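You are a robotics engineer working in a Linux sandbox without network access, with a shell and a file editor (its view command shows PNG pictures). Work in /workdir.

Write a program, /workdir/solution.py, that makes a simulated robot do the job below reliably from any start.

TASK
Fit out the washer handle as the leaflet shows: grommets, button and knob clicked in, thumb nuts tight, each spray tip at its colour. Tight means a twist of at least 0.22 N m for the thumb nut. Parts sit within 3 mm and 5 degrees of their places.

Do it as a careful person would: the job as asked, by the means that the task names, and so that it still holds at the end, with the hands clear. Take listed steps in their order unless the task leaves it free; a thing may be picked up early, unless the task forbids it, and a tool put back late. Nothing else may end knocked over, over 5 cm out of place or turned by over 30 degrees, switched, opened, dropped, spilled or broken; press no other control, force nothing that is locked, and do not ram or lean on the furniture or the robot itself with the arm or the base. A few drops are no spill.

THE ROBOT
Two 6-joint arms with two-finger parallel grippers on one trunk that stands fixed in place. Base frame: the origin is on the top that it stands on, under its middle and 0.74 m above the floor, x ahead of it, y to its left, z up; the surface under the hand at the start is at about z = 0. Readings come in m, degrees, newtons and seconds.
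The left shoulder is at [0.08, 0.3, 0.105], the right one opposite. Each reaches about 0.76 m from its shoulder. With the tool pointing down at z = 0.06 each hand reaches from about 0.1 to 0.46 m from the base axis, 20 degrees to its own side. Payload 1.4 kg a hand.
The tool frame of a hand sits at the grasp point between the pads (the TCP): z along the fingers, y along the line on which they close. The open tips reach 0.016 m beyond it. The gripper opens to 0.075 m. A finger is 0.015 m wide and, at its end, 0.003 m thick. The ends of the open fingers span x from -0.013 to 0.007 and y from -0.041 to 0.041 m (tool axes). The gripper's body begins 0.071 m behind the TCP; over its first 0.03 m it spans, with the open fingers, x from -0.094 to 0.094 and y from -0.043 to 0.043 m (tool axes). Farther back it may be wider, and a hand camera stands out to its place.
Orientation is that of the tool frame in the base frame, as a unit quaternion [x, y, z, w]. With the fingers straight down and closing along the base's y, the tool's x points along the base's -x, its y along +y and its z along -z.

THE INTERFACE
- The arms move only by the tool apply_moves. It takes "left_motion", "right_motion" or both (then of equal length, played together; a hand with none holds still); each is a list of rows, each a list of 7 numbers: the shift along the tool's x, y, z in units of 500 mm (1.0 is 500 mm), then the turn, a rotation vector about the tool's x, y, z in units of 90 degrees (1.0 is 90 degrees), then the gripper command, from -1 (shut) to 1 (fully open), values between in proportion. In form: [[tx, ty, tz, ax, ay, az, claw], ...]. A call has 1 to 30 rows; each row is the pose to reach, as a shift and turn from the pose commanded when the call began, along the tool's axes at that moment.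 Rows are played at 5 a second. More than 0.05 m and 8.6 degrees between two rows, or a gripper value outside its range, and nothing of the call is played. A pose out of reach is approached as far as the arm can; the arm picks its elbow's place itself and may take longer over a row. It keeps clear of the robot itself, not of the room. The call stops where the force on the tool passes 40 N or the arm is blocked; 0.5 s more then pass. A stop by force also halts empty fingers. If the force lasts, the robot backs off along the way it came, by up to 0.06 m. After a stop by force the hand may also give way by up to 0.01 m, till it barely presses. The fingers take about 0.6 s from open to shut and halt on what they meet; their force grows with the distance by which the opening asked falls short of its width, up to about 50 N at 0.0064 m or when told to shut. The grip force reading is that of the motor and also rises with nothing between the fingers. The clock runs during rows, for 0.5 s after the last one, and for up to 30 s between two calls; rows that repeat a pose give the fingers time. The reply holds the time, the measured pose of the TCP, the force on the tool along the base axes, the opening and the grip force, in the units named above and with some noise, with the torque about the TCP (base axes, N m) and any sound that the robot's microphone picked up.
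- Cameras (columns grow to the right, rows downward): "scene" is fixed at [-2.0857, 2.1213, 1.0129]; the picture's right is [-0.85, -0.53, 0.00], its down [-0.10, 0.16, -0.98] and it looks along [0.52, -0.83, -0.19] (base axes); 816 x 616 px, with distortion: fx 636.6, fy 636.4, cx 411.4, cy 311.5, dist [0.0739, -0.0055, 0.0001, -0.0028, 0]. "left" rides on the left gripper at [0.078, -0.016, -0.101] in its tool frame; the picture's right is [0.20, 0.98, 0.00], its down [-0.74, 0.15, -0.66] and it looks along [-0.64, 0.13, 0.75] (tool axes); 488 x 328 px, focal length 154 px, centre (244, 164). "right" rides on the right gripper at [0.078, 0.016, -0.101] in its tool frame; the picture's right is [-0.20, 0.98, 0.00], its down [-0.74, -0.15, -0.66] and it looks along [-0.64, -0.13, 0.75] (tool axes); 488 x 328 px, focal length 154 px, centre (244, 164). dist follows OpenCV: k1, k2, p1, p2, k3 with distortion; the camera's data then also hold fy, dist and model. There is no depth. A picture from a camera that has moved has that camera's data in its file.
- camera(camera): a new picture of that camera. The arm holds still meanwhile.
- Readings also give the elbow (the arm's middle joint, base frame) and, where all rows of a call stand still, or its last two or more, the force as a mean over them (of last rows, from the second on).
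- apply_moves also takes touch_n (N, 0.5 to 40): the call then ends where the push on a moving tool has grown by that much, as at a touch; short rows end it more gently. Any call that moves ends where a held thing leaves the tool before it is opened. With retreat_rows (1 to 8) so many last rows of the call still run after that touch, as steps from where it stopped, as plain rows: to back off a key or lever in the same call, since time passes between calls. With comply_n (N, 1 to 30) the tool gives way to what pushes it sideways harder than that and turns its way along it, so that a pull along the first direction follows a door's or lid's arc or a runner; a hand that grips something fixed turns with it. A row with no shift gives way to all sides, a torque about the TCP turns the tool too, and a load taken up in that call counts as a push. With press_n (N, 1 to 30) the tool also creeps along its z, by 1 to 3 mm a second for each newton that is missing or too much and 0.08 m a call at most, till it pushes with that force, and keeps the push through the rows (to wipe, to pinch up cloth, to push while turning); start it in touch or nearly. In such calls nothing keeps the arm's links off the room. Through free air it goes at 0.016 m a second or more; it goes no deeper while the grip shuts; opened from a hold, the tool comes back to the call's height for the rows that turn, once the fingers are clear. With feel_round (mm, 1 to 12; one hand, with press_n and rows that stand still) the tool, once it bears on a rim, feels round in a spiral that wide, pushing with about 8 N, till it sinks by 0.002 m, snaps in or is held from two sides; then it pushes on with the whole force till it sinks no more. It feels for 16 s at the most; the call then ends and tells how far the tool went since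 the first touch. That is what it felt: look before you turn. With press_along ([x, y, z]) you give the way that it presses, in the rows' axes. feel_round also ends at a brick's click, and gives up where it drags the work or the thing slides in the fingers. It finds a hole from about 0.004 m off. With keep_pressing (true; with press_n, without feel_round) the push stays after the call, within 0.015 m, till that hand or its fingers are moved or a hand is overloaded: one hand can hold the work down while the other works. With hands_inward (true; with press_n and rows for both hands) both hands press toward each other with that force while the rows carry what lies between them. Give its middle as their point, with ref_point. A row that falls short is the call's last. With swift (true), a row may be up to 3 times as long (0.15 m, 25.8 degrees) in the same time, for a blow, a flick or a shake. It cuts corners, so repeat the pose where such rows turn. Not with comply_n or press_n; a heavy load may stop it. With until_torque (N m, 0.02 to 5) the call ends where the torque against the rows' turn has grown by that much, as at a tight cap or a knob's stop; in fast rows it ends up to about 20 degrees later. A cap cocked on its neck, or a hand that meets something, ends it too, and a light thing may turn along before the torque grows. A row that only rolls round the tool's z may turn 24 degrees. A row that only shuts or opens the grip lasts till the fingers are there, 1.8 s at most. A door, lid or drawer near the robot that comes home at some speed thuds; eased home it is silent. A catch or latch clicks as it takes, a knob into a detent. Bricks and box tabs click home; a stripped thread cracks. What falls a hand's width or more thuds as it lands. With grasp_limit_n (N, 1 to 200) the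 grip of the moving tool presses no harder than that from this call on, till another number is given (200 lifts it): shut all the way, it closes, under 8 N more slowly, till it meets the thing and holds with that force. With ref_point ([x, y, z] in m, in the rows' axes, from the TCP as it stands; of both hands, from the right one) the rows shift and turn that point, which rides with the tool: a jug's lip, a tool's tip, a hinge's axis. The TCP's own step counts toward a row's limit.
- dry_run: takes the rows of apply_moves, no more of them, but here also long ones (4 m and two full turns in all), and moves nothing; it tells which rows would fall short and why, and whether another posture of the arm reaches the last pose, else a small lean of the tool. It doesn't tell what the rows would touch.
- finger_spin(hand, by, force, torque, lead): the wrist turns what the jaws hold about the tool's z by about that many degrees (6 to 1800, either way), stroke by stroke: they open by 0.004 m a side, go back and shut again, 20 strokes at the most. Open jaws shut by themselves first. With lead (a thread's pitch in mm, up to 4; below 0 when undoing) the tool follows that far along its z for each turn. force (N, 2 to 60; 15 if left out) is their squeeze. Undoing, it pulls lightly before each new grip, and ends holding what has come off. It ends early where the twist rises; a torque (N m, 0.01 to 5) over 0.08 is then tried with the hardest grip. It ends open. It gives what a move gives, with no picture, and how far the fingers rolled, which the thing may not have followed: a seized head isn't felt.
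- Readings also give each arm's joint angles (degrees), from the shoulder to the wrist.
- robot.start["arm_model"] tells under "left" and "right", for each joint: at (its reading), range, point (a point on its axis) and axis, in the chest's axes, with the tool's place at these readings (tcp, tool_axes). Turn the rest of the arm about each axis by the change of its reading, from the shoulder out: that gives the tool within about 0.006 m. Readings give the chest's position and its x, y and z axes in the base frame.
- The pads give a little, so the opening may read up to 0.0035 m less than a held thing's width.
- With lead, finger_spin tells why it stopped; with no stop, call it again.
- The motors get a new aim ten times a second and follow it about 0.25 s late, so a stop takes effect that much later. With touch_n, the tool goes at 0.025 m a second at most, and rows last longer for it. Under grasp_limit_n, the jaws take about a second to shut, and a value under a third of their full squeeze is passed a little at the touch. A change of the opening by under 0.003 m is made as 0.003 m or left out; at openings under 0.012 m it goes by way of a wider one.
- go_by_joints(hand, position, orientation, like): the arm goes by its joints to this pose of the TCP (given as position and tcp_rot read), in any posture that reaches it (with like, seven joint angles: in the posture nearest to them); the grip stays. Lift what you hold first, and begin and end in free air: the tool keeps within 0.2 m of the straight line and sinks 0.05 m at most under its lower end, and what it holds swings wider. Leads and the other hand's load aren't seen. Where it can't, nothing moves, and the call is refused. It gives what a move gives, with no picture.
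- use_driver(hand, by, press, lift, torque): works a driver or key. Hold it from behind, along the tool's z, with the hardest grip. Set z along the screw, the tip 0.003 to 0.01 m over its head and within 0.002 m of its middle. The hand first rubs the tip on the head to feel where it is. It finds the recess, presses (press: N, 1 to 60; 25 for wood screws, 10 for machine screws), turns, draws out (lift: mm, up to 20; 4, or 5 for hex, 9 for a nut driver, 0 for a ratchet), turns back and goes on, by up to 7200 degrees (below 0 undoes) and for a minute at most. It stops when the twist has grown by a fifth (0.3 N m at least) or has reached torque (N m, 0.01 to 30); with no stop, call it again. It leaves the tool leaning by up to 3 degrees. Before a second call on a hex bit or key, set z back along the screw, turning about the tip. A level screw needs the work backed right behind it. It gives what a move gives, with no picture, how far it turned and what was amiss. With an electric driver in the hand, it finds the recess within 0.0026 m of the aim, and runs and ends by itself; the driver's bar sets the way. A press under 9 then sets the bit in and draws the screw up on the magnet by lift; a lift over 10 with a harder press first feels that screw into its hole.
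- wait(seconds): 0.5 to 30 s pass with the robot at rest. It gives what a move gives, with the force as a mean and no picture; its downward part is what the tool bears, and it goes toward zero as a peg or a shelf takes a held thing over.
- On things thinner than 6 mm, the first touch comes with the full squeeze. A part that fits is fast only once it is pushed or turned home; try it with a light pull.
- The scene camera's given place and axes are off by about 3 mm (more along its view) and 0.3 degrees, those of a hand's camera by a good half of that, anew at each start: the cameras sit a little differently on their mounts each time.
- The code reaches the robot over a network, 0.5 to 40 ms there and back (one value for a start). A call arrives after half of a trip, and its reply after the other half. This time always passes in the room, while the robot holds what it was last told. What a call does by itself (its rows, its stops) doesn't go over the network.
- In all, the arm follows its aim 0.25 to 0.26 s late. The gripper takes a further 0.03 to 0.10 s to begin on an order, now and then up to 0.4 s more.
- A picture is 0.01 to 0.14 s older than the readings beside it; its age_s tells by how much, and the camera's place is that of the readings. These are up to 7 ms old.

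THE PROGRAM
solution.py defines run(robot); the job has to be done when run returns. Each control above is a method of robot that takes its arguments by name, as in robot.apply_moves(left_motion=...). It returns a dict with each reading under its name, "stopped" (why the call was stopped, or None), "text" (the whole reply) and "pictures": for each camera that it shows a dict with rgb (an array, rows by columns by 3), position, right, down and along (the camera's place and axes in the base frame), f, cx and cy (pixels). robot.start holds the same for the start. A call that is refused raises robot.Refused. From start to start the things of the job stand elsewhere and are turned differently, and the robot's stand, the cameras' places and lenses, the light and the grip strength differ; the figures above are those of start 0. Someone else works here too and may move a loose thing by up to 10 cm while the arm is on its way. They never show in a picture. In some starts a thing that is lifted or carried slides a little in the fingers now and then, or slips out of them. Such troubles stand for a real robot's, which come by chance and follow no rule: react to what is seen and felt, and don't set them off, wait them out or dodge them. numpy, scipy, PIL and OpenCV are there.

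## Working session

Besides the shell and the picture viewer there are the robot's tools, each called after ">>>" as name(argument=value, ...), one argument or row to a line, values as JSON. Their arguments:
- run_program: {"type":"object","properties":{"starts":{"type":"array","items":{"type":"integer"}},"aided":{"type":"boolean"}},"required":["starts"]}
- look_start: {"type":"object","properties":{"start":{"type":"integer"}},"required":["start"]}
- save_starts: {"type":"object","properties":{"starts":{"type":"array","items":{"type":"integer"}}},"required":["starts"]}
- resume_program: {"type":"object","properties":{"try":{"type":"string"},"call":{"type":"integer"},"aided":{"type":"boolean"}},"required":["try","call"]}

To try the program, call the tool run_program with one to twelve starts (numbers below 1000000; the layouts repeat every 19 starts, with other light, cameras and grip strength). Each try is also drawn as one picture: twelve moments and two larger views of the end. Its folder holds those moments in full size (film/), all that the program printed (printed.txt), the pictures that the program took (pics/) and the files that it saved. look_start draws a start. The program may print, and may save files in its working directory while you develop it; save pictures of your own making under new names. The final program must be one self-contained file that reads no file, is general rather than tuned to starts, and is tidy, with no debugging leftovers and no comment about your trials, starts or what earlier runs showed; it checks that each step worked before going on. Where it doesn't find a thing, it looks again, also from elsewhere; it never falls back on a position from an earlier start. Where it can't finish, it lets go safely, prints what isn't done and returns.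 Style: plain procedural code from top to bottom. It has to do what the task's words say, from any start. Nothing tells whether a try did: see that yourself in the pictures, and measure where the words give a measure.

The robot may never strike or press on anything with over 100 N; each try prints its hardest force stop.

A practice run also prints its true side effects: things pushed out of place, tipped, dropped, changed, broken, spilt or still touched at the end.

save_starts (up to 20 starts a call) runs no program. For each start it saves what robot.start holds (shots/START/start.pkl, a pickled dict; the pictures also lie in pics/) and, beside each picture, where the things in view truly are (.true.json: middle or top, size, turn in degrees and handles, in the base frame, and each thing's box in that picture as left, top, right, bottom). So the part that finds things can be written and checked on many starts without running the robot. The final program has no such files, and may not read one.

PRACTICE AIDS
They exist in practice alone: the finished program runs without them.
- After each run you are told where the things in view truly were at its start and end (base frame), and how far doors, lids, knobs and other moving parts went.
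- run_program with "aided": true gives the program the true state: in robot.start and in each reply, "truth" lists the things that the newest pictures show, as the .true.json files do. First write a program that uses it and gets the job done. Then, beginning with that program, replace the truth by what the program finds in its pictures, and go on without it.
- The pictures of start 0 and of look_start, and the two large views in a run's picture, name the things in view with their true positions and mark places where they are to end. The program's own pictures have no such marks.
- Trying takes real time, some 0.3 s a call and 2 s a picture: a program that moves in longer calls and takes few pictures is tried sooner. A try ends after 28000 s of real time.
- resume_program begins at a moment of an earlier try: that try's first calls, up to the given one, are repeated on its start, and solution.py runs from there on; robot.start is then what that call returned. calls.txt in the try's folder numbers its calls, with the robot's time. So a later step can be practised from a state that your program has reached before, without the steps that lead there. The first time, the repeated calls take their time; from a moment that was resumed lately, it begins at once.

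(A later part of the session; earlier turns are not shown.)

```bash
cd /workdir; cat src/p1_core.py
```

```text
"""Fit out the washer handle as its leaflet shows.

All places are in the work frame: its origin lies on the bench under the middle of the handle's panel,
x points from the robot to the handle's grip, z up. Each arm calibrates itself against the panel and
the board in every picture that its hand camera takes.
"""
import itertools
from types import SimpleNamespace as Record

import cv2
import numpy as np
from scipy.spatial.transform import Rotation

cv2.setNumThreads(1)
DEG = np.pi / 180
UP = np.array([0.0, 0.0, 1.0])
job = Record()

# ---------------------------------------------------------------- geometry


def rot_x(a):
    c, s = np.cos(a), np.sin(a)
    return np.array([[1, 0, 0], [0, c, -s], [0, s, c]])


def rot_y(a):
    c, s = np.cos(a), np.sin(a)
    return np.array([[c, 0, s], [0, 1, 0], [-s, 0, c]])


def rot_z(a):
    c, s = np.cos(a), np.sin(a)
    return np.array([[c, -s, 0], [s, c, 0], [0, 0, 1]])


def turn(vector):
    return cv2.Rodrigues(np.asarray(vector, float))[0]


def turn_of(matrix):
    return Rotation.from_matrix(matrix).as_rotvec()


def norm(v):
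    return np.sqrt(np.sum(np.square(v), axis=-1))


def unit(v):
    return v / (norm(v)[..., None] + 1e-12)


def cross(a, b):
    a, b = np.asarray(a), np.asarray(b)
    return a[..., [1, 2, 0]] * b[..., [2, 0, 1]] - a[..., [2, 0, 1]] * b[..., [1, 2, 0]]


def wrap(a):
    return (a + np.pi) % (2 * np.pi) - np.pi


def frame(position, rotation=None):
    T = np.eye(4)
    T[:3, 3] = position
    if rotation is not None:
        T[:3, :3] = rotation
    return T


def inverse(T):
    return frame(-T[:3, :3].T @ T[:3, 3], T[:3, :3].T)


def apply(T, points):
    return np.asarray(points, float) @ T[:3, :3].T + T[:3, 3]


def shifted(T, shift):
    return frame(T[:3, 3] + shift, T[:3, :3])


def nudged(T, step):
    """T shifted by step[:3] and turned about its own origin by step[3:], both in the outer frame."""
    return frame(T[:3, 3] + step[:3], turn(step[3:]) @ T[:3, :3])


def step_between(A, B):
    return np.r_[B[:3, 3] - A[:3, 3], turn_of(B[:3, :3] @ A[:3, :3].T)]


def aligning(a, b):
    """The shortest turn that takes direction a to direction b."""
    axis = cross(a, b)
    if norm(axis) < 1e-9:
        axis = cross(a, [0.6, 0.64, 0.48]) * 1e-9
    return turn(unit(axis * 1e6) * np.arctan2(norm(cross(a, b)), np.dot(a, b)))


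FINGERS_DOWN = np.diag([-1.0, 1.0, -1.0])


def tool_axes(heading, pitch=0.0, roll=0.0):
    """Fingers down, the camera facing the heading; with a pitch the fingertips point ahead."""
    return rot_z(heading) @ rot_y(-pitch) @ rot_x(roll) @ FINGERS_DOWN


# ---------------------------------------------------------------- the arms' kinematics

UPPER_ARM, FOREARM, WRIST_LINK = 0.264, np.array([0.245, 0.0, 0.06]), 0.074
HAND_LINK = np.array([-0.044, 0.0, -0.1663])
JOINT_LOW = np.array([-145, -86, -66, -176, -86, -116]) * DEG
JOINT_HIGH = np.array([145, 116, 83.5, -3.5, 86, 116]) * DEG
STIFFNESS = np.array([80.0, 80.0, 80.0, 10.0, 10.0, 10.0])
FRICTION = np.array([0.25, 0.75, 0.6, 0.45, 0.6, 0.55]) * DEG
BACKLASH = np.array([0.12, 0.04, 0.0, 0.03, 0.08, 0.08]) * DEG
LINK_WEIGHT = np.array([0.0, 1.4, 1.0, 0.45, 0.4, 0.6]) * 9.81

# An arm's calibration: base shift and turn, joint zeros, camera shift and turn, and sag per N m.
BASE, ZEROS, MOUNT, SAG = slice(0, 6), slice(6, 12), slice(12, 18), slice(18, 24)
MODEL_MEAN = np.r_[np.zeros(18), np.array([0, 0.045, 0.12, 0.6, 1.2, 0]) * DEG]
MODEL_SPREAD = np.r_[0.3, 0.3, 0.008, np.array([0.25, 0.3, 10, 0.3, 0.7, 1.0, 2.5, 1.5, 2.5]) * DEG,
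                     [0.0016] * 3, [0.15 * DEG] * 3, np.array([0.001, 0.03, 0.1, 0.5, 1.0, 0.001]) * DEG]


def chain(side, q):
    """The joints' points and axes and the tool's pose in the robot's base frame."""
    R0 = rot_z(q[0])
    R1, R2, R3 = R0 @ rot_y(q[1]), R0 @ rot_y(q[1] + q[2]), R0 @ rot_y(q[1] + q[2] + q[3])
    R5 = R3 @ rot_x(q[4]) @ rot_z(q[5])
    foot = np.array([0.06, 0.3 * side, 0.105])
    shoulder = foot + 0.02 * R0[:, 0]
    elbow = shoulder + UPPER_ARM * R1[:, 2]
    wrist = elbow + R2 @ FOREARM
    hand = wrist - WRIST_LINK * R3[:, 2]
    points = np.array([foot, shoulder, elbow, wrist, hand, hand])
    axes = np.array([UP, R0[:, 1], R0[:, 1], R0[:, 1], R3[:, 0], R5[:, 2]])
    return points, axes, frame(hand + R5 @ HAND_LINK, R5 @ FINGERS_DOWN)


def solve_joints(side, T):
    """The joint angles for tool poses (..., 4, 4) in the base frame; NaN where out of reach."""
    R = T[..., :3, :3] @ FINGERS_DOWN
    w = T[..., :3, 3] - R @ HAND_LINK - [0.06, 0.3 * side, 0.105]
    q0 = np.arctan2(w[..., 1], w[..., 0])
    c, s = np.cos(q0)[..., None], np.sin(q0)[..., None]
    ahead, across = c * R[..., 0, :] + s * R[..., 1, :], c * R[..., 1, :] - s * R[..., 0, :]
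    pitch = np.arctan2(ahead[..., 2], R[..., 2, 2])
    x = norm(w[..., :2]) - 0.02 + WRIST_LINK * np.sin(pitch)
    z = w[..., 2] + WRIST_LINK * np.cos(pitch)
    a, b, d = UPPER_ARM, norm(FOREARM), np.hypot(x, z)
    with np.errstate(invalid="ignore"):
        q1 = np.arctan2(x, z) - np.arccos((a * a + d * d - b * b) / (2 * a * d))
        q2 = np.pi - np.arccos((a * a + b * b - d * d) / (2 * a * b)) - np.arctan2(FOREARM[0], FOREARM[2])
    q4 = np.arcsin(np.clip(-across[..., 2], -1, 1))
    return np.stack([q0, q1, q2, pitch - q1 - q2, q4, np.arctan2(across[..., 0], across[..., 1])], -1)


def weight_torque(side, q):
    points, axes, tool = chain(side, q)
    middles = np.vstack([(points[:5] + points[1:]) / 2, apply(tool, [-0.04, 0, -0.1])])
    weight = np.cumsum(LINK_WEIGHT[::-1])[::-1]
    moment = np.cumsum((middles * LINK_WEIGHT[:, None])[::-1], 0)[::-1] - points * weight[:, None]
    return np.sum(cross(moment, -UP) * axes, 1)


def base_frame(model):
    return frame(model[:3], turn(model[3:6]))


def true_chain(arm, q, lag, model=None, torque=None):
    """As chain, but for the calibrated arm and in the work frame."""
    model = arm.model if model is None else model
    torque = weight_torque(arm.side, q) if torque is None else torque
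    points, axes, tool = chain(arm.side, q + model[ZEROS] + model[SAG] * torque - lag)
    base = base_frame(model)
    return apply(base, points), axes @ base[:3, :3].T, base @ tool


def tool_pose(arm):
    """Where the tool is now: by the calibrated joints, corrected by the last picture."""
    return arm.fix @ true_chain(arm, arm.q, arm.lag)[2]


def rough_joints(arm, T):
    torque = np.array([0, 6.0, 5.0, 0.2, 0, 0])
    return solve_joints(arm.side, inverse(base_frame(arm.model)) @ T) - arm.model[ZEROS] - arm.model[SAG] * torque


def joints_for(arm, T):
    q = solve_joints(arm.side, inverse(arm.fix @ base_frame(arm.model)) @ T) - arm.model[ZEROS]
    return q - arm.model[SAG] * weight_torque(arm.side, q)


def joint_room(q):
    """The least distance of any joint from its limit; negative where the pose is out of reach."""
    return np.nan_to_num(np.minimum(q - JOINT_LOW, JOINT_HIGH - q).min(-1), nan=-1.0)


def jacobian(arm, q, point):
    points, axes, _ = true_chain(arm, q, 0.0)
    return np.vstack([cross(axes, point - points).T, axes.T])


def camera_mount(arm, model=None):
    return nudged(arm.mount, (arm.model if model is None else model)[MOUNT])


def camera_model(arm, q, lag, torque, model):
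    """The hand camera's pose and how it changes with each number of the calibration."""
    points, axes, tool = true_chain(arm, q, lag, model, torque)
    camera = tool @ camera_mount(arm, model)
    eye = camera[:3, 3]
    J = np.zeros((6, 24))
    J[:, BASE] = np.eye(6)
    J[:3, 3:6] = cross(np.eye(3), eye - model[:3]).T
    J[:, ZEROS] = np.vstack([cross(axes, eye - points).T, axes.T])
    J[:3, 12:15] = J[3:, 15:18] = tool[:3, :3]
    J[:, SAG] = J[:, ZEROS] * torque
    return camera, J


def calibrate(arm, rounds=1):
    """Fit the arm's calibration to all camera poses that its pictures have given."""
    for _ in range(rounds):
        H = np.diag(arm.spread ** -2.0)
        g = H @ (arm.mean - arm.model)
        for q, lag, torque, seen, weight in arm.sightings:
            camera, J = camera_model(arm, q, lag, torque, arm.model)
            miss = step_between(camera, seen)
            if rounds == 1:
                weight = weight / max(1.0, miss @ weight @ miss / 15)
            H += J.T @ weight @ J
            g += J.T @ weight @ miss
        arm.doubt = np.linalg.inv(H)
        arm.model = arm.model + arm.doubt @ g


# ---------------------------------------------------------------- moving

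OPEN_WIDTH = 0.075


def take_readings(reply):
    for arm in job.arms:
        j, s = np.array(reply[arm.name + "_joint angles"]), arm.side
        q = np.array([-s * j[0], j[1], j[3] - 90, j[4] - 90, s * (j[5] - 90), s * j[6]]) * DEG
        points, axes, tool = chain(s, q)
        J = cross(axes, tool[:3, 3] - points).T
        q += np.linalg.solve(J.T @ J + 0.02 * np.eye(6), J.T @ (reply[arm.name + "_position"] - tool[:3, 3]))
        if arm.q is not None:
            arm.lag = np.clip(arm.lag + q - arm.q, -BACKLASH, BACKLASH)
        arm.q = q
        arm.width = reply[arm.name + "_gripper_width"]
        arm.force = np.array(reply[arm.name + "_ft_force"])
    job.reply = reply
    return reply


def anchor(arm):
    """Command the pose that the arm stands in, so that the commanded pose is known again."""
    arm.aim = np.clip(arm.q, JOINT_LOW, JOINT_HIGH)
    T = chain(arm.side, arm.aim)[2]
    take_readings(job.robot.go_by_joints(hand=arm.name, position=T[:3, 3].tolist(),
                                         orientation=Rotation.from_matrix(T[:3, :3]).as_quat().tolist(),
                                         like=list(job.reply[arm.name + "_joint angles"])))
    arm.anchored = True


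def play(arm, aims, width=None, **options):
    """Send joint aims as rows. Gives whether all of them were played."""
    if width is not None:
        arm.claw = float(np.clip(2 * width / OPEN_WIDTH - 1, -1, 1))
    fine, last = [], arm.aim
    for aim in np.clip(aims, JOINT_LOW - DEG, JOINT_HIGH + DEG):
        step = step_between(chain(arm.side, last)[2], chain(arm.side, aim)[2])
        count = int(max(norm(step[:3]) / 0.047, norm(step[3:]) / (8 * DEG))) + 1
        fine += [last + (aim - last) * (k + 1) / count for k in range(count)]
        last = aim
    job.heard = ""
    for first in range(0, len(fine), 30):
        start = inverse(chain(arm.side, arm.aim)[2])
        poses = [start @ chain(arm.side, aim)[2] for aim in fine[first:first + 30]]
        rows = [np.r_[T[:3, 3] / 0.5, turn_of(T[:3, :3]) / (np.pi / 2), arm.claw].tolist() for T in poses]
        reply = take_readings(job.robot.apply_moves(**{arm.name + "_motion": rows}, **options))
        job.heard += reply["text"]
        if reply["stopped"]:
            arm.aim, arm.anchored = arm.q.copy(), False
            return False
        arm.aim = fine[first:first + 30][-1]
    return True


def with_friction(arm, path):
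    """Aims that lead each joint by its friction, so that the joints themselves follow the path."""
    aims, last = [], arm.q
    lead, lag = np.clip(arm.aim - arm.q, -arm.friction, arm.friction), arm.lag
    for q in path:
        moving = np.abs(q - last) > 0.1 * DEG
        lead = np.where(moving, np.sign(q - last) * arm.friction, lead)
        lag = np.where(moving, np.sign(q - last) * BACKLASH, lag)
        last = np.where(moving, q, last)
        aims.append(q + lead + lag)
    return aims


def line(A, B, stride=0.035, sweep=6.5 * DEG):
    step = step_between(A, B)
    count = int(max(norm(step[:3]) / stride, norm(step[3:]) / sweep)) + 1
    return [nudged(A, step * (k + 1) / count) for k in range(count)]


def follow(arm, poses, width=None, rest=1, **options):
    path = [q for q in (joints_for(arm, T) for T in poses) if not np.isnan(q).any()]
    if not path:
        return False
    aims = with_friction(arm, path)
    done = play(arm, aims + aims[-1:] * rest, width, **options)
    return done and len(path) == len(poses)


def move_straight(arm, goal, stride=0.02, **options):
    return follow(arm, line(tool_pose(arm), goal, stride), **options)


def set_grip(arm, width, rows=2, **options):
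    return play(arm, [arm.aim] * rows, width, **options)


def adjust(arm, change):
    """Turn the joints by small angles, taking up their friction and backlash first."""
    way = np.sign(change)
    lead = arm.aim - arm.q
    lead = np.where(lead * way > 0.8 * arm.friction, lead, way * arm.friction * 0.9)
    aim = np.where(change != 0, arm.q + change + lead + way * BACKLASH - arm.lag, arm.aim)
    before = arm.q
    done = play(arm, [aim, aim])
    slid = (change != 0) & ((arm.q - before) * way > 0.15 * DEG)
    measured = np.clip((arm.aim - arm.q) * way, 0.4 * FRICTION, 1.7 * FRICTION)
    arm.friction = np.where(slid & done, 0.75 * arm.friction + 0.25 * measured, arm.friction)
    return done


def settle(arm, goal, point=(0, 0, 0), across=0.0006, height=0.002, lean=1.5 * DEG, tries=5):
    """Bring a point of the tool to its place in the goal pose; the wrist does the last millimetres."""
    for attempt in range(tries + 1):
        pose = tool_pose(arm)
        miss = apply(goal, point) - apply(pose, point)
        twist = step_between(pose, goal)[3:]
        coarse = abs(miss[2]) > height or norm(twist) > lean or norm(miss[:2]) > 0.005
        if not coarse and norm(miss[:2]) < across:
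            return True
        if attempt == tries:
            return False
        J = jacobian(arm, arm.q, apply(pose, point))
        if coarse and (attempt < 3 or norm(miss) > 0.005):
            change = np.linalg.solve(J.T @ J + 1e-5 * np.eye(6), J.T @ np.r_[miss, twist])
            change[np.abs(change) < np.array([0.1, 0.15, 0.15, 0.1, 0.1, 0.3]) * DEG] = 0
        else:
            change = np.zeros(6)
            change[3:5] = np.linalg.solve(J[:2, 3:5].T @ J[:2, 3:5] + 2e-4 * np.eye(2), J[:2, 3:5].T @ miss[:2])
            change[np.abs(change) < 0.06 * DEG] = 0
        if not change.any() or not adjust(arm, np.clip(change, -5 * DEG, 5 * DEG)):
            return False
```

```bash
cd /workdir; cat src/p2_scene.py
```

```text
# ---------------------------------------------------------------- shapes and their edges


def box(x0, x1, y0, y1, z0, z1, paint=None):
    return Record(kind="box", low=np.array([x0, y0, z0]), high=np.array([x1, y1, z1]), paint=paint)


def drum(radius, z0, z1, paint=None, x=0.0, y=0.0):
    return Record(kind="drum", at=np.array([x, y]), radius=radius, z0=z0, z1=z1, paint=paint)


def segment(a, b, gap):
    a, b = np.array(a, float), np.array(b, float)
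    count = max(1, int(norm(b - a) / gap))
    along = (np.arange(count)[:, None] + 0.5) / count
    return np.hstack([a + along * (b - a), np.tile(unit(b - a), (count, 1))])


def circle(x, y, z, radius, gap):
    t = np.linspace(0, 2 * np.pi, max(8, int(6.3 * radius / gap)), endpoint=False)
    return np.c_[x + radius * np.cos(t), y + radius * np.sin(t), z + 0 * t, -np.sin(t), np.cos(t), 0 * t]


def rectangle(x0, x1, y0, y1, z, gap, inset=0.0):
    return np.vstack([segment([x, y0 + inset, z], [x, y1 - inset, z], gap) for x in (x0, x1)]
                     + [segment([x0 + inset, y, z], [x1 - inset, y, z], gap) for y in (y0, y1)])


def ray_spans(solid, starts, ways, shrink=0.0):
    """Where rays enter and leave a solid, in multiples of their ways; a miss enters after it leaves."""
    ways = np.where(np.abs(ways) < 1e-9, 1e-9, ways)
    if solid.kind == "box":
        a, b = (solid.low + shrink - starts) / ways, (solid.high - shrink - starts) / ways
        return np.minimum(a, b).max(-1), np.maximum(a, b).min(-1)
    flat, d = starts[..., :2] - solid.at, ways[..., :2]
    dd, fd = np.sum(d * d, -1), np.sum(flat * d, -1)
    square = fd * fd - dd * (np.sum(flat * flat, -1) - (solid.radius - shrink) ** 2)
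    root = np.sqrt(np.maximum(square, 0))
    a, b = (solid.z0 + shrink - starts[..., 2]) / ways[..., 2], (solid.z1 - shrink - starts[..., 2]) / ways[..., 2]
    enter = np.maximum((-fd - root) / dd, np.minimum(a, b))
    return enter, np.where(square > 0, np.minimum((root - fd) / dd, np.maximum(a, b)), enter - 1)


def hidden(points, eye, solids, shrink=0.0002):
    covered = np.zeros(len(points), bool)
    for solid in solids:
        enter, leave = ray_spans(solid, points, eye - points, shrink)
        covered |= (leave > np.maximum(enter, 0)) & (enter < 1)
    return covered


# ---------------------------------------------------------------- the handle on its board

BOARD_Z, RACK_Z, PANEL_Z = 0.012, 0.032, 0.0462
TIP_COLOURS = ["red", "yellow", "green", "white", "blue"]
TIP_HOLES = [np.array([0.06, 0.1 - 0.05 * k]) for k in range(5)]
BUTTON_HOLE, SPINDLE, CLEANER_HOLE = np.array([-0.04, 0.065]), np.array([-0.04, 0.0]), np.array([-0.04, -0.065])
STUD_X, PIN_X, STUD_Y = -0.062, -0.030, 0.145
RACK_HOLES = [np.array([-0.105 + 0.05 * k, -0.34]) for k in range(5)]
LABEL_X = 0.0334

BOARD = box(-0.14, 0.18, -0.43, 0.43, 0, BOARD_Z)
RACK = box(-0.125, 0.165, -0.355, -0.325, BOARD_Z, RACK_Z)
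PANEL = box(-0.09, 0.09, -0.19, 0.19, PANEL_Z - 0.004, PANEL_Z)
TUBES = [box(-0.12, 0.15, s * 0.19 - 0.016, s * 0.19 + 0.016, BOARD_Z, 0.04) for s in (-1, 1)]
TUBES.append(box(0.133, 0.167, -0.19, 0.19, BOARD_Z, 0.04))
FIXTURE = [BOARD, RACK, PANEL] + TUBES

FIXTURE_EDGES = np.vstack(
    [rectangle(-0.09, 0.09, -0.19, 0.19, PANEL_Z, 0.008, 0.004),
     circle(*BUTTON_HOLE, PANEL_Z, 0.0102, 0.003), circle(*CLEANER_HOLE, PANEL_Z, 0.0033, 0.002),
     rectangle(-0.137, 0.177, -0.427, 0.427, BOARD_Z, 0.012, 0.004),
     rectangle(-0.125, 0.165, -0.355, -0.325, RACK_Z, 0.008, 0.002)]
    + [circle(*hole, PANEL_Z, 0.0095, 0.004) for hole in TIP_HOLES]
    + [circle(*hole, RACK_Z, 0.006, 0.004) for hole in RACK_HOLES]
    + [rectangle(LABEL_X - 0.0079, LABEL_X + 0.0079, y - 0.0204, y + 0.0204, PANEL_Z + 0.0005, 0.003, 0.003)
       for _, y in TIP_HOLES])

# ---------------------------------------------------------------- pictures

POSE_NOISE = np.diag(np.r_[[0.0006] * 3, [0.15 * DEG] * 3] ** 2)


def project(view, points):
    local = (points - view.pose[:3, 3]) @ view.pose[:3, :3]
    return local[..., :2] / np.maximum(local[..., 2:], 1e-3) * view.f + view.centre, local[..., 2]


def sample(image, pixels, how=cv2.INTER_LINEAR):
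    pixels = pixels.astype(np.float32)
    return cv2.remap(image, pixels[..., 0], pixels[..., 1], how)


def in_sight(view, pixels, depth):
    """Whether pixels lie in the picture and are not covered by the hand."""
    height, width = view.free.shape
    u, v = np.clip(pixels[..., 0], 0, width - 1), np.clip(pixels[..., 1], 0, height - 1)
    return (depth > 0.02) & view.free[np.rint(v).astype(int), np.rint(u).astype(int)]


def find_edges(view, edges, reach):
    """Search the picture across each model edge. Gives the edges found, their pixels, normals and weights."""
    pixels, depth = project(view, edges[:, :3])
    keep = np.flatnonzero(in_sight(view, pixels, depth))
    if not len(keep):
        return keep, np.zeros((0, 2)), np.zeros((0, 2)), np.zeros(0)
    pixels = pixels[keep]
    along = unit(project(view, edges[keep, :3] + 1e-4 * edges[keep, 3:])[0] - pixels)
    normals = along[:, ::-1] * [-1, 1]
    offsets = np.arange(-reach - 1, reach + 1.01, 0.5)
    grid = pixels[:, None] + offsets[:, None] * normals[:, None]
    profile = sum(sample(view.image, grid + k * along[:, None], cv2.INTER_CUBIC) for k in (-0.5, 0.5)) / 2
    slope, offsets = norm(profile[:, 2:] - profile[:, :-2]), offsets[2:-2]
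    left, mid, right = slope[:, :-2], slope[:, 1:-1], slope[:, 2:]
    score = np.where((mid >= left) & (mid >= right), np.sqrt(mid) * np.exp(-(offsets / reach) ** 2 * 0.6), 0)
    best = (np.arange(len(keep)), score.argmax(1))
    offset = offsets[best[1]] + 0.25 * (left - right)[best] / np.minimum((left - 2 * mid + right)[best], -1e-6)
    weights = np.where((score[best] > 0) & (mid[best] > 7), np.minimum(mid[best] / 22, 1), 0)
    return keep, pixels + normals * offset[:, None], normals, weights


def edge_misses(view, points, pixels, normals):
    """How far the found edges lie from the points, and how a shift of each point changes that."""
    at, depth = project(view, points)
    gradient = np.c_[normals * view.f, -np.sum(normals * (at - view.centre), 1)] / depth[:, None]
    return np.sum((pixels - at) * normals, 1), gradient @ view.pose[:3, :3].T


def fit_camera(view, start, doubt, reaches):
    """Fit the camera's pose to the fixture's edges. Gives the fit's weight, its hits and their share."""
    expected, prior = view.pose, np.linalg.inv(doubt)
    view.pose, eye = start, start[:3, 3]
    edges = FIXTURE_EDGES[norm(FIXTURE_EDGES[:, :3] - eye) < 0.5]
    edges = edges[~hidden(edges[:, :3], eye, FIXTURE + job.mounted)]
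    for reach in reaches:
        keep, pixels, normals, weights = find_edges(view, edges, reach)
        points = edges[keep, :3]
        for _ in range(3):
            miss, gradient = edge_misses(view, points, pixels, normals)
            J = -np.hstack([gradient, cross(points - view.pose[:3, 3], gradient)])
            w = weights / (1 + (miss / (0.22 * reach)) ** 2) ** 2 / (0.4 * reach) ** 2
            H = J.T @ (J * w[:, None])
            step = np.linalg.solve(H + prior, J.T @ (w * miss) + prior @ step_between(view.pose, expected))
            view.pose = nudged(view.pose, step)
    hits = np.sum((np.abs(miss) < 0.6) & (weights > 0))
    return H, hits, hits / max(len(keep), 1)


def snapshot(arm):
    """A picture of the arm's camera, placed where the calibration expects it."""
    picture = job.robot.camera(camera=arm.name)["pictures"][arm.name]
    read = frame(picture["position"], np.c_[picture["right"], picture["down"], picture["along"]])
    q = solve_joints(arm.side, read @ inverse(arm.mount))
    if not np.isnan(q).any():
        arm.lag, arm.q = np.clip(arm.lag + q - arm.q, -BACKLASH, BACKLASH), q
    view = Record(arm=arm, image=picture["rgb"].astype(np.float32), f=picture["f"], q=arm.q, lag=arm.lag,
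                  centre=np.array([picture["cx"], picture["cy"]]) - 0.5, width=arm.width,
                  torque=weight_torque(arm.side, arm.q), weight=None)
    view.free = free_of_hand(view)
    expect_camera(view)
    return view


def expect_camera(view):
    view.pose, J = camera_model(view.arm, view.q, view.lag, view.torque, view.arm.model)
    view.doubt = J @ view.arm.doubt @ J.T + POSE_NOISE


def learn_from(view, weight):
    arm = view.arm
    weight = weight @ np.linalg.inv(np.eye(6) + POSE_NOISE @ weight)
    joined = np.linalg.solve(weight + 1e-3 * np.linalg.inv(view.doubt), np.linalg.inv(view.doubt))
    arm.sightings.append((view.q, view.lag, view.torque, view.pose, weight))
    if len(arm.sightings) > 60:
        del arm.sightings[14 + len(job.views) % 30]
    calibrate(arm, 3 if len(arm.sightings) < 6 else 1)


def look(arm, learn=True):
    """Take a picture, find the camera's pose in it and correct the arm's calibration by that."""
    view = snapshot(arm)
    expected = view.pose
    blur = np.sqrt(np.trace(view.doubt[:3, :3]) / 0.16 ** 2 + np.trace(view.doubt[3:, 3:])) * view.f
    reaches = [r for r in (9, 6, 4) if r < 2.2 * blur] + [3, 2, 1.5]
    weight, hits, share = fit_camera(view, expected, view.doubt * 2, reaches)
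    view.fitted = hits > 25 and share > 0.4
    if not view.fitted:
        view.pose = expected
    elif learn:
        learn_from(view, weight)
    arm.fix = view.pose @ inverse(camera_model(arm, view.q, view.lag, view.torque, arm.model)[0])
    job.views.append(view)
    return view


def top_view(view, xs, ys, z):
    grid = np.stack(np.broadcast_arrays(xs[:, None], ys[None, :], z), -1)
    pixels, depth = project(view, grid)
    return np.where(in_sight(view, pixels, depth)[..., None], sample(view.image, pixels), np.float32(70))


def find_panel(arm):
    """Find the panel by its row of coloured labels, with no calibration to go by."""
    view = snapshot(arm)
    cell, expected, best = 0.002, view.pose, (0.0, None)
    pattern = np.full((20, 136, 3), 62, np.float32)
    for k, colour in enumerate([(50, 80, 180), (220, 220, 220), (50, 140, 60), (220, 185, 30), (180, 35, 35)]):
        pattern[6:14, 8 + 25 * k:28 + 25 * k] = colour
    xs, ys = np.arange(-0.2, 0.3, cell), np.arange(-0.5, 0.5, cell)
    for heading, rise in itertools.product(np.arange(-14, 15, 2) * DEG, (-0.02, 0, 0.02)):
        view.pose = frame([0, 0, rise], rot_z(heading)) @ expected
        match = cv2.matchTemplate(top_view(view, xs, ys, PANEL_Z), pattern, cv2.TM_CCOEFF_NORMED)
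        _, score, _, (column, row) = cv2.minMaxLoc(np.nan_to_num(match))
        if score > best[0]:
            best = score, shifted(view.pose, [LABEL_X - xs[row] - 9.5 * cell, -ys[column] - 67.5 * cell, 0])
    if best[0] < 0.55:
        return False
    fits, labels = [], frame([LABEL_X, 0, PANEL_Z])
    for tilt in np.arange(-8, 9, 2) * DEG:
        view.pose = expected
        start = labels @ frame([0, 0, 0], rot_y(tilt)) @ inverse(labels) @ best[1]
        fits.append((*fit_camera(view, start, view.doubt, (5, 5, 4, 3, 2, 1.5)), view.pose))
    weight, hits, share, view.pose = max(fits, key=lambda fit: fit[1])
    if hits < 150 or share < 0.55:
        return False
    learn_from(view, weight)
    calibrate(arm, 3)
    return True


def make_arm(name, side):
    start, picture = job.robot.start, job.robot.start["pictures"][name]
    right, along = unit(np.array([0.2025 * side, 0.9793, 0])), unit(np.array([-0.6437, 0.1331 * side, 0.7536]))
    right = unit(right - along * (right @ along))
    mean = MODEL_MEAN.copy()
    mean[:2] = [-0.3, -0.1]
    return Record(name=name, side=side, q=None, aim=None, lag=np.zeros(6), claw=1.0, anchored=False,
                  friction=FRICTION.copy(), fix=np.eye(4), mean=mean, model=mean.copy(), spread=MODEL_SPREAD.copy(),
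                  doubt=np.diag(MODEL_SPREAD ** 2), sightings=[], held=None,
                  mount=frame([0.078, -0.0161 * side, -0.1013], np.c_[right, cross(along, right), along]))
```

```bash
cd /workdir; cat dev/b1.py; cat dev/e3.py; cat dev/data.py; cat mont.py
```

```text
import numpy as np, pickle, os, time
from scipy.spatial.transform import Rotation as Rot
np.set_printoptions(precision=4,suppress=True,linewidth=200)
SIDE={'left':1,'right':-1}
DOWN=np.diag([-1.,1,-1])
def rx(a): c,s=np.cos(a),np.sin(a); return np.array([[1,0,0],[0,c,-s],[0,s,c]])
def ry(a): c,s=np.cos(a),np.sin(a); return np.array([[c,0,s],[0,1,0],[-s,0,c]])
def rz(a): c,s=np.cos(a),np.sin(a); return np.array([[c,-s,0],[s,c,0],[0,0,1]])
def ori(yaw,pitch=0,roll=0):
    return rz(np.radians(yaw))@ry(-np.radians(pitch))@rx(np.radians(roll))@DOWN
def angles(h,q):
    s=SIDE[h]; return np.radians([-s*q[0],q[1],q[3]-90,q[4]-90,s*(q[5]-90),s*q[6]])
def chain(h,a):
    R0=rz(a[0]); p0=np.array([0.06,0.3*SIDE[h],0.105]); p1=p0+R0@[0.02,0,0]
    R1=R0@ry(a[1]); p2=p1+R1@[0,0,0.264]
    R2=R1@ry(a[2]); p3=p2+R2@[0.245,0,0.06]
    R3=R2@ry(a[3]); p4=p3+R3@[0,0,-0.074]
    R4=R3@rx(a[4]); R5=R4@rz(a[5])
    tcp=p4+R5@[-0.044,0,-0.1663]
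    return np.array([p0,p1,p2,p3,p4,p4]),np.array([R0[:,2],R1[:,1],R2[:,1],R3[:,1],R4[:,0],R5[:,2]]),tcp,R5@DOWN
def fk(h,a):
    return chain(h,a)[2:]
def limits(h):
    lo=np.radians([-173 if h=='left' else -148,-88,-88,-178,-88,-118]); hi=np.radians([148 if h=='left' else 173,118,85,-2,88,118]); return lo,hi
def ik(h,p,R):
    R5=R@DOWN; w=p-R5@[-0.044,0,-0.1663]-[0.06,0.3*SIDE[h],0.105]
    a0=np.arctan2(w[1],w[0]); M=rz(-a0)@R5
    a4=np.arcsin(-M[1,2]); s=np.arctan2(M[0,2],M[2,2]); a5=np.arctan2(M[1,0],M[1,1])
    x=np.hypot(w[0],w[1])-0.02+0.074*np.sin(s); z=w[2]+0.074*np.cos(s)
    l1,l2=0.264,np.hypot(0.245,0.06); d=np.hypot(x,z)
    if d>l1+l2-1e-4 or d<0.05: return None
    a1=np.arctan2(x,z)-np.arccos((l1*l1+d*d-l2*l2)/(2*l1*d))
    a2=np.pi-np.arccos((l1*l1+l2*l2-d*d)/(2*l1*l2))-np.arctan2(0.245,0.06)
    return np.array([a0,a1,a2,s-a1-a2,a4,a5])
def margin(h,p,R):
    a=ik(h,np.array(p),R)
    if a is None: return -99
    lo,hi=limits(h); lo[2]=np.radians(-62)
    return np.degrees(min((a-lo).min(),(hi-a).min()))
LOG=[]
class S: pass
def init(robot):
    S.robot=robot; S.last=robot.start; S.grip={'left':1.0,'right':1.0}; S.cmd={}
    LOG.append(('start',{},robot.start,0))
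def pose(h):
    return np.array(S.last[h+'_position']),Rot.from_quat(S.last[h+'_tcp_rot']).as_matrix()
def call(name,**k):
    t=time.time()
    r=getattr(S.robot,name)(**k); S.last=(r if 'left_position' in r else S.last); LOG.append((name,k,r,time.time()-t,dict(S.cmd))); return r
def anchor(h,p=None,R=None):
    if p is None: p,R=pose(h)
    S.cmd[h]=(np.array(p),R)
    return call('go_by_joints',hand=h,position=[float(v) for v in p],orientation=[float(v) for v in Rot.from_matrix(R).as_quat()])
def rows_to(h,way,step=0.04,turn=8,hold=0):
    p0,R0=S.cmd[h]; pa,Ra=p0,R0; rows=[]
    for p,R in way:
        p=np.array(p); w=Rot.from_matrix(Ra.T@R).as_rotvec()
        n=int(max(1,np.ceil(np.linalg.norm(p-pa)/step),np.ceil(np.degrees(np.linalg.norm(w))/turn)))
        for i in range(1,n+1):
            Ri=Ra@Rot.from_rotvec(w*i/n).as_matrix()
            rows.append([float(v) for v in np.r_[R0.T@(pa+(p-pa)*i/n-p0)/0.5,Rot.from_matrix(R0.T@Ri).as_rotvec()/(np.pi/2),S.grip[h]]])
        pa,Ra=p,R
    S.cmd[h]=(pa,Ra)
    return rows+[rows[-1]]*hold
def goto(h,p,R=None,grip=None,step=0.04,turn=8,hold=0,**k):
    if grip is not None: S.grip[h]=grip
    if R is None: R=S.cmd[h][1]
    rows=rows_to(h,[(p,R)],step,turn,hold)
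    return call('apply_moves',**{h+'_motion':rows},**k)
def snap(h):
    return call('camera',camera=h)
def dump(name='log.pkl'):
    pickle.dump(LOG,open(name,'wb'))
def truth(name):
    for e in LOG[::-1]:
        t=e[2].get('truth')
        if t:
            t=t['things'] if isinstance(t,dict) else t
            o=[x for x in t if x['name']==name]
            if o: return o
    return []
import sys; sys.path.insert(0,'/workdir/dev')
from b1 import *
def rd(h):
    a=angles(h,S.last[h+'_joint angles']); o,ax,tcp,R=chain(h,a); J=np.cross(ax,tcp-o).T
    return a+np.linalg.solve(J.T@J/1e-4**2+np.eye(6)/np.radians(0.04)**2,J.T@(np.array(S.last[h+'_position'])-tcp)/1e-4**2)
def run(robot):
    init(robot); h='left'
    try:
        c=np.array(truth('washer handle')[0]['centre'])
        p=np.array([c[0]-0.03,c[1]+0.11,0.1]); R=ori(-20,10)
        anchor(h,p,R); a0=ik(h,p,R); goto(h,p,R,grip=-1,hold=3)
        for k in list(np.arange(0,2.1,0.25))+list(np.arange(1.75,-2.1,-0.25))+[-2,-2,0,0]:
            u=a0+np.radians(k)*np.array([1,1,-1,1,1,1]); r=goto(h,*fk(h,u))
            print('%5.2f'%k,np.degrees(rd(h)-a0).round(2),r[h+'_ft_force'],r[h+'_torque'])
        print('press')
        for z in [0.08,0.07,0.06,0.055,0.05,0.045,0.04,0.035,0.03,0.025,0.02,0.015,0.01,0.0]:
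            p[2]=z; r=goto(h,p,R,hold=2); u=ik(h,p,R)
            print(z,r[h+'_position'],np.degrees(u-rd(h)).round(2),r[h+'_ft_force'],r[h+'_torque'],r['stopped'])
            if r['stopped'] or r[h+'_ft_force'][2]>25: break
        snap(h)
        p[2]=0.1; r=goto(h,p,R,hold=2); print(r[h+'_position'],p)
        p[2]=0.02; r=goto(h,p,R,touch_n=4,step=0.01); print(r['text'])
        r=call('apply_moves',left_motion=[[0,0,0,0,0,0,-1]]*3); print(r[h+'_position'],r[h+'_ft_force'])
        r=call('apply_moves',left_motion=[[0,0,0,0,0,0,-1]]*10,press_n=15); print(r['text'][:330],r['text'][-300:]); snap(h)
        r=call('apply_moves',left_motion=[[0,0,0,0,0,0,-1]]*3); print(r[h+'_position'],r[h+'_ft_force'])
        r=call('apply_moves',left_motion=[[0,0,-0.08,0,0,0,-1]]*3); print(r[h+'_position'],r[h+'_ft_force'])
    finally:
        dump()
import sys; sys.path.insert(0,'/workdir/dev'); sys.path.insert(0,'/workdir')
from b1 import *
import cv2
from mont import mont
def views(run):
    L=pickle.load(open(f'/workdir/runs/{run}/log.pkl','rb')); out=[]; last=L[0][2]; prev=last
    for e in L[1:]:
        r=e[2]
        if 'left_position' in r: prev=last; last=r
        if e[0]=='camera':
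            h=e[1]['camera']; c=r['pictures'][h]
            v=dict(h=h,rgb=c['rgb'],C=np.c_[c['right'],c['down'],c['along']],c=np.array(c['position']),f=c['f'],truth=r.get('truth'),run=run)
            if h!='scene': v.update(a=angles(h,last[h+'_joint angles']),aprev=angles(h,prev[h+'_joint angles']),read=last,cmd=e[4].get(h))
            out.append(v)
    return out
def up(rgb): return np.ascontiguousarray(rgb[::-1,::-1,::-1])
import sys,cv2,numpy as np
def mont(files,out,cols=3,scale=1.0,labels=None):
    ims=[cv2.imread(f) if isinstance(f,str) else f for f in files]
    h=max(i.shape[0] for i in ims); w=max(i.shape[1] for i in ims)
    rows=(len(ims)+cols-1)//cols
    M=np.zeros((int(h*scale)*rows,int(w*scale)*cols,3),np.uint8)
    for k,i in enumerate(ims):
        i=cv2.resize(i,(int(i.shape[1]*scale),int(i.shape[0]*scale)),interpolation=cv2.INTER_CUBIC if scale>1 else cv2.INTER_AREA)
        lab=labels[k] if labels else (files[k][-26:] if isinstance(files[k],str) else str(k))
        cv2.putText(i,lab,(3,i.shape[0]-6),0,0.45,(0,255,255),1)
        y=(k//cols)*int(h*scale); x=(k%cols)*int(w*scale)
        M[y:y+i.shape[0],x:x+i.shape[1]]=i
    cv2.imwrite(out,M)
if __name__=='__main__':
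    mont(sys.argv[4:],sys.argv[1],int(sys.argv[2]),float(sys.argv[3]))
```

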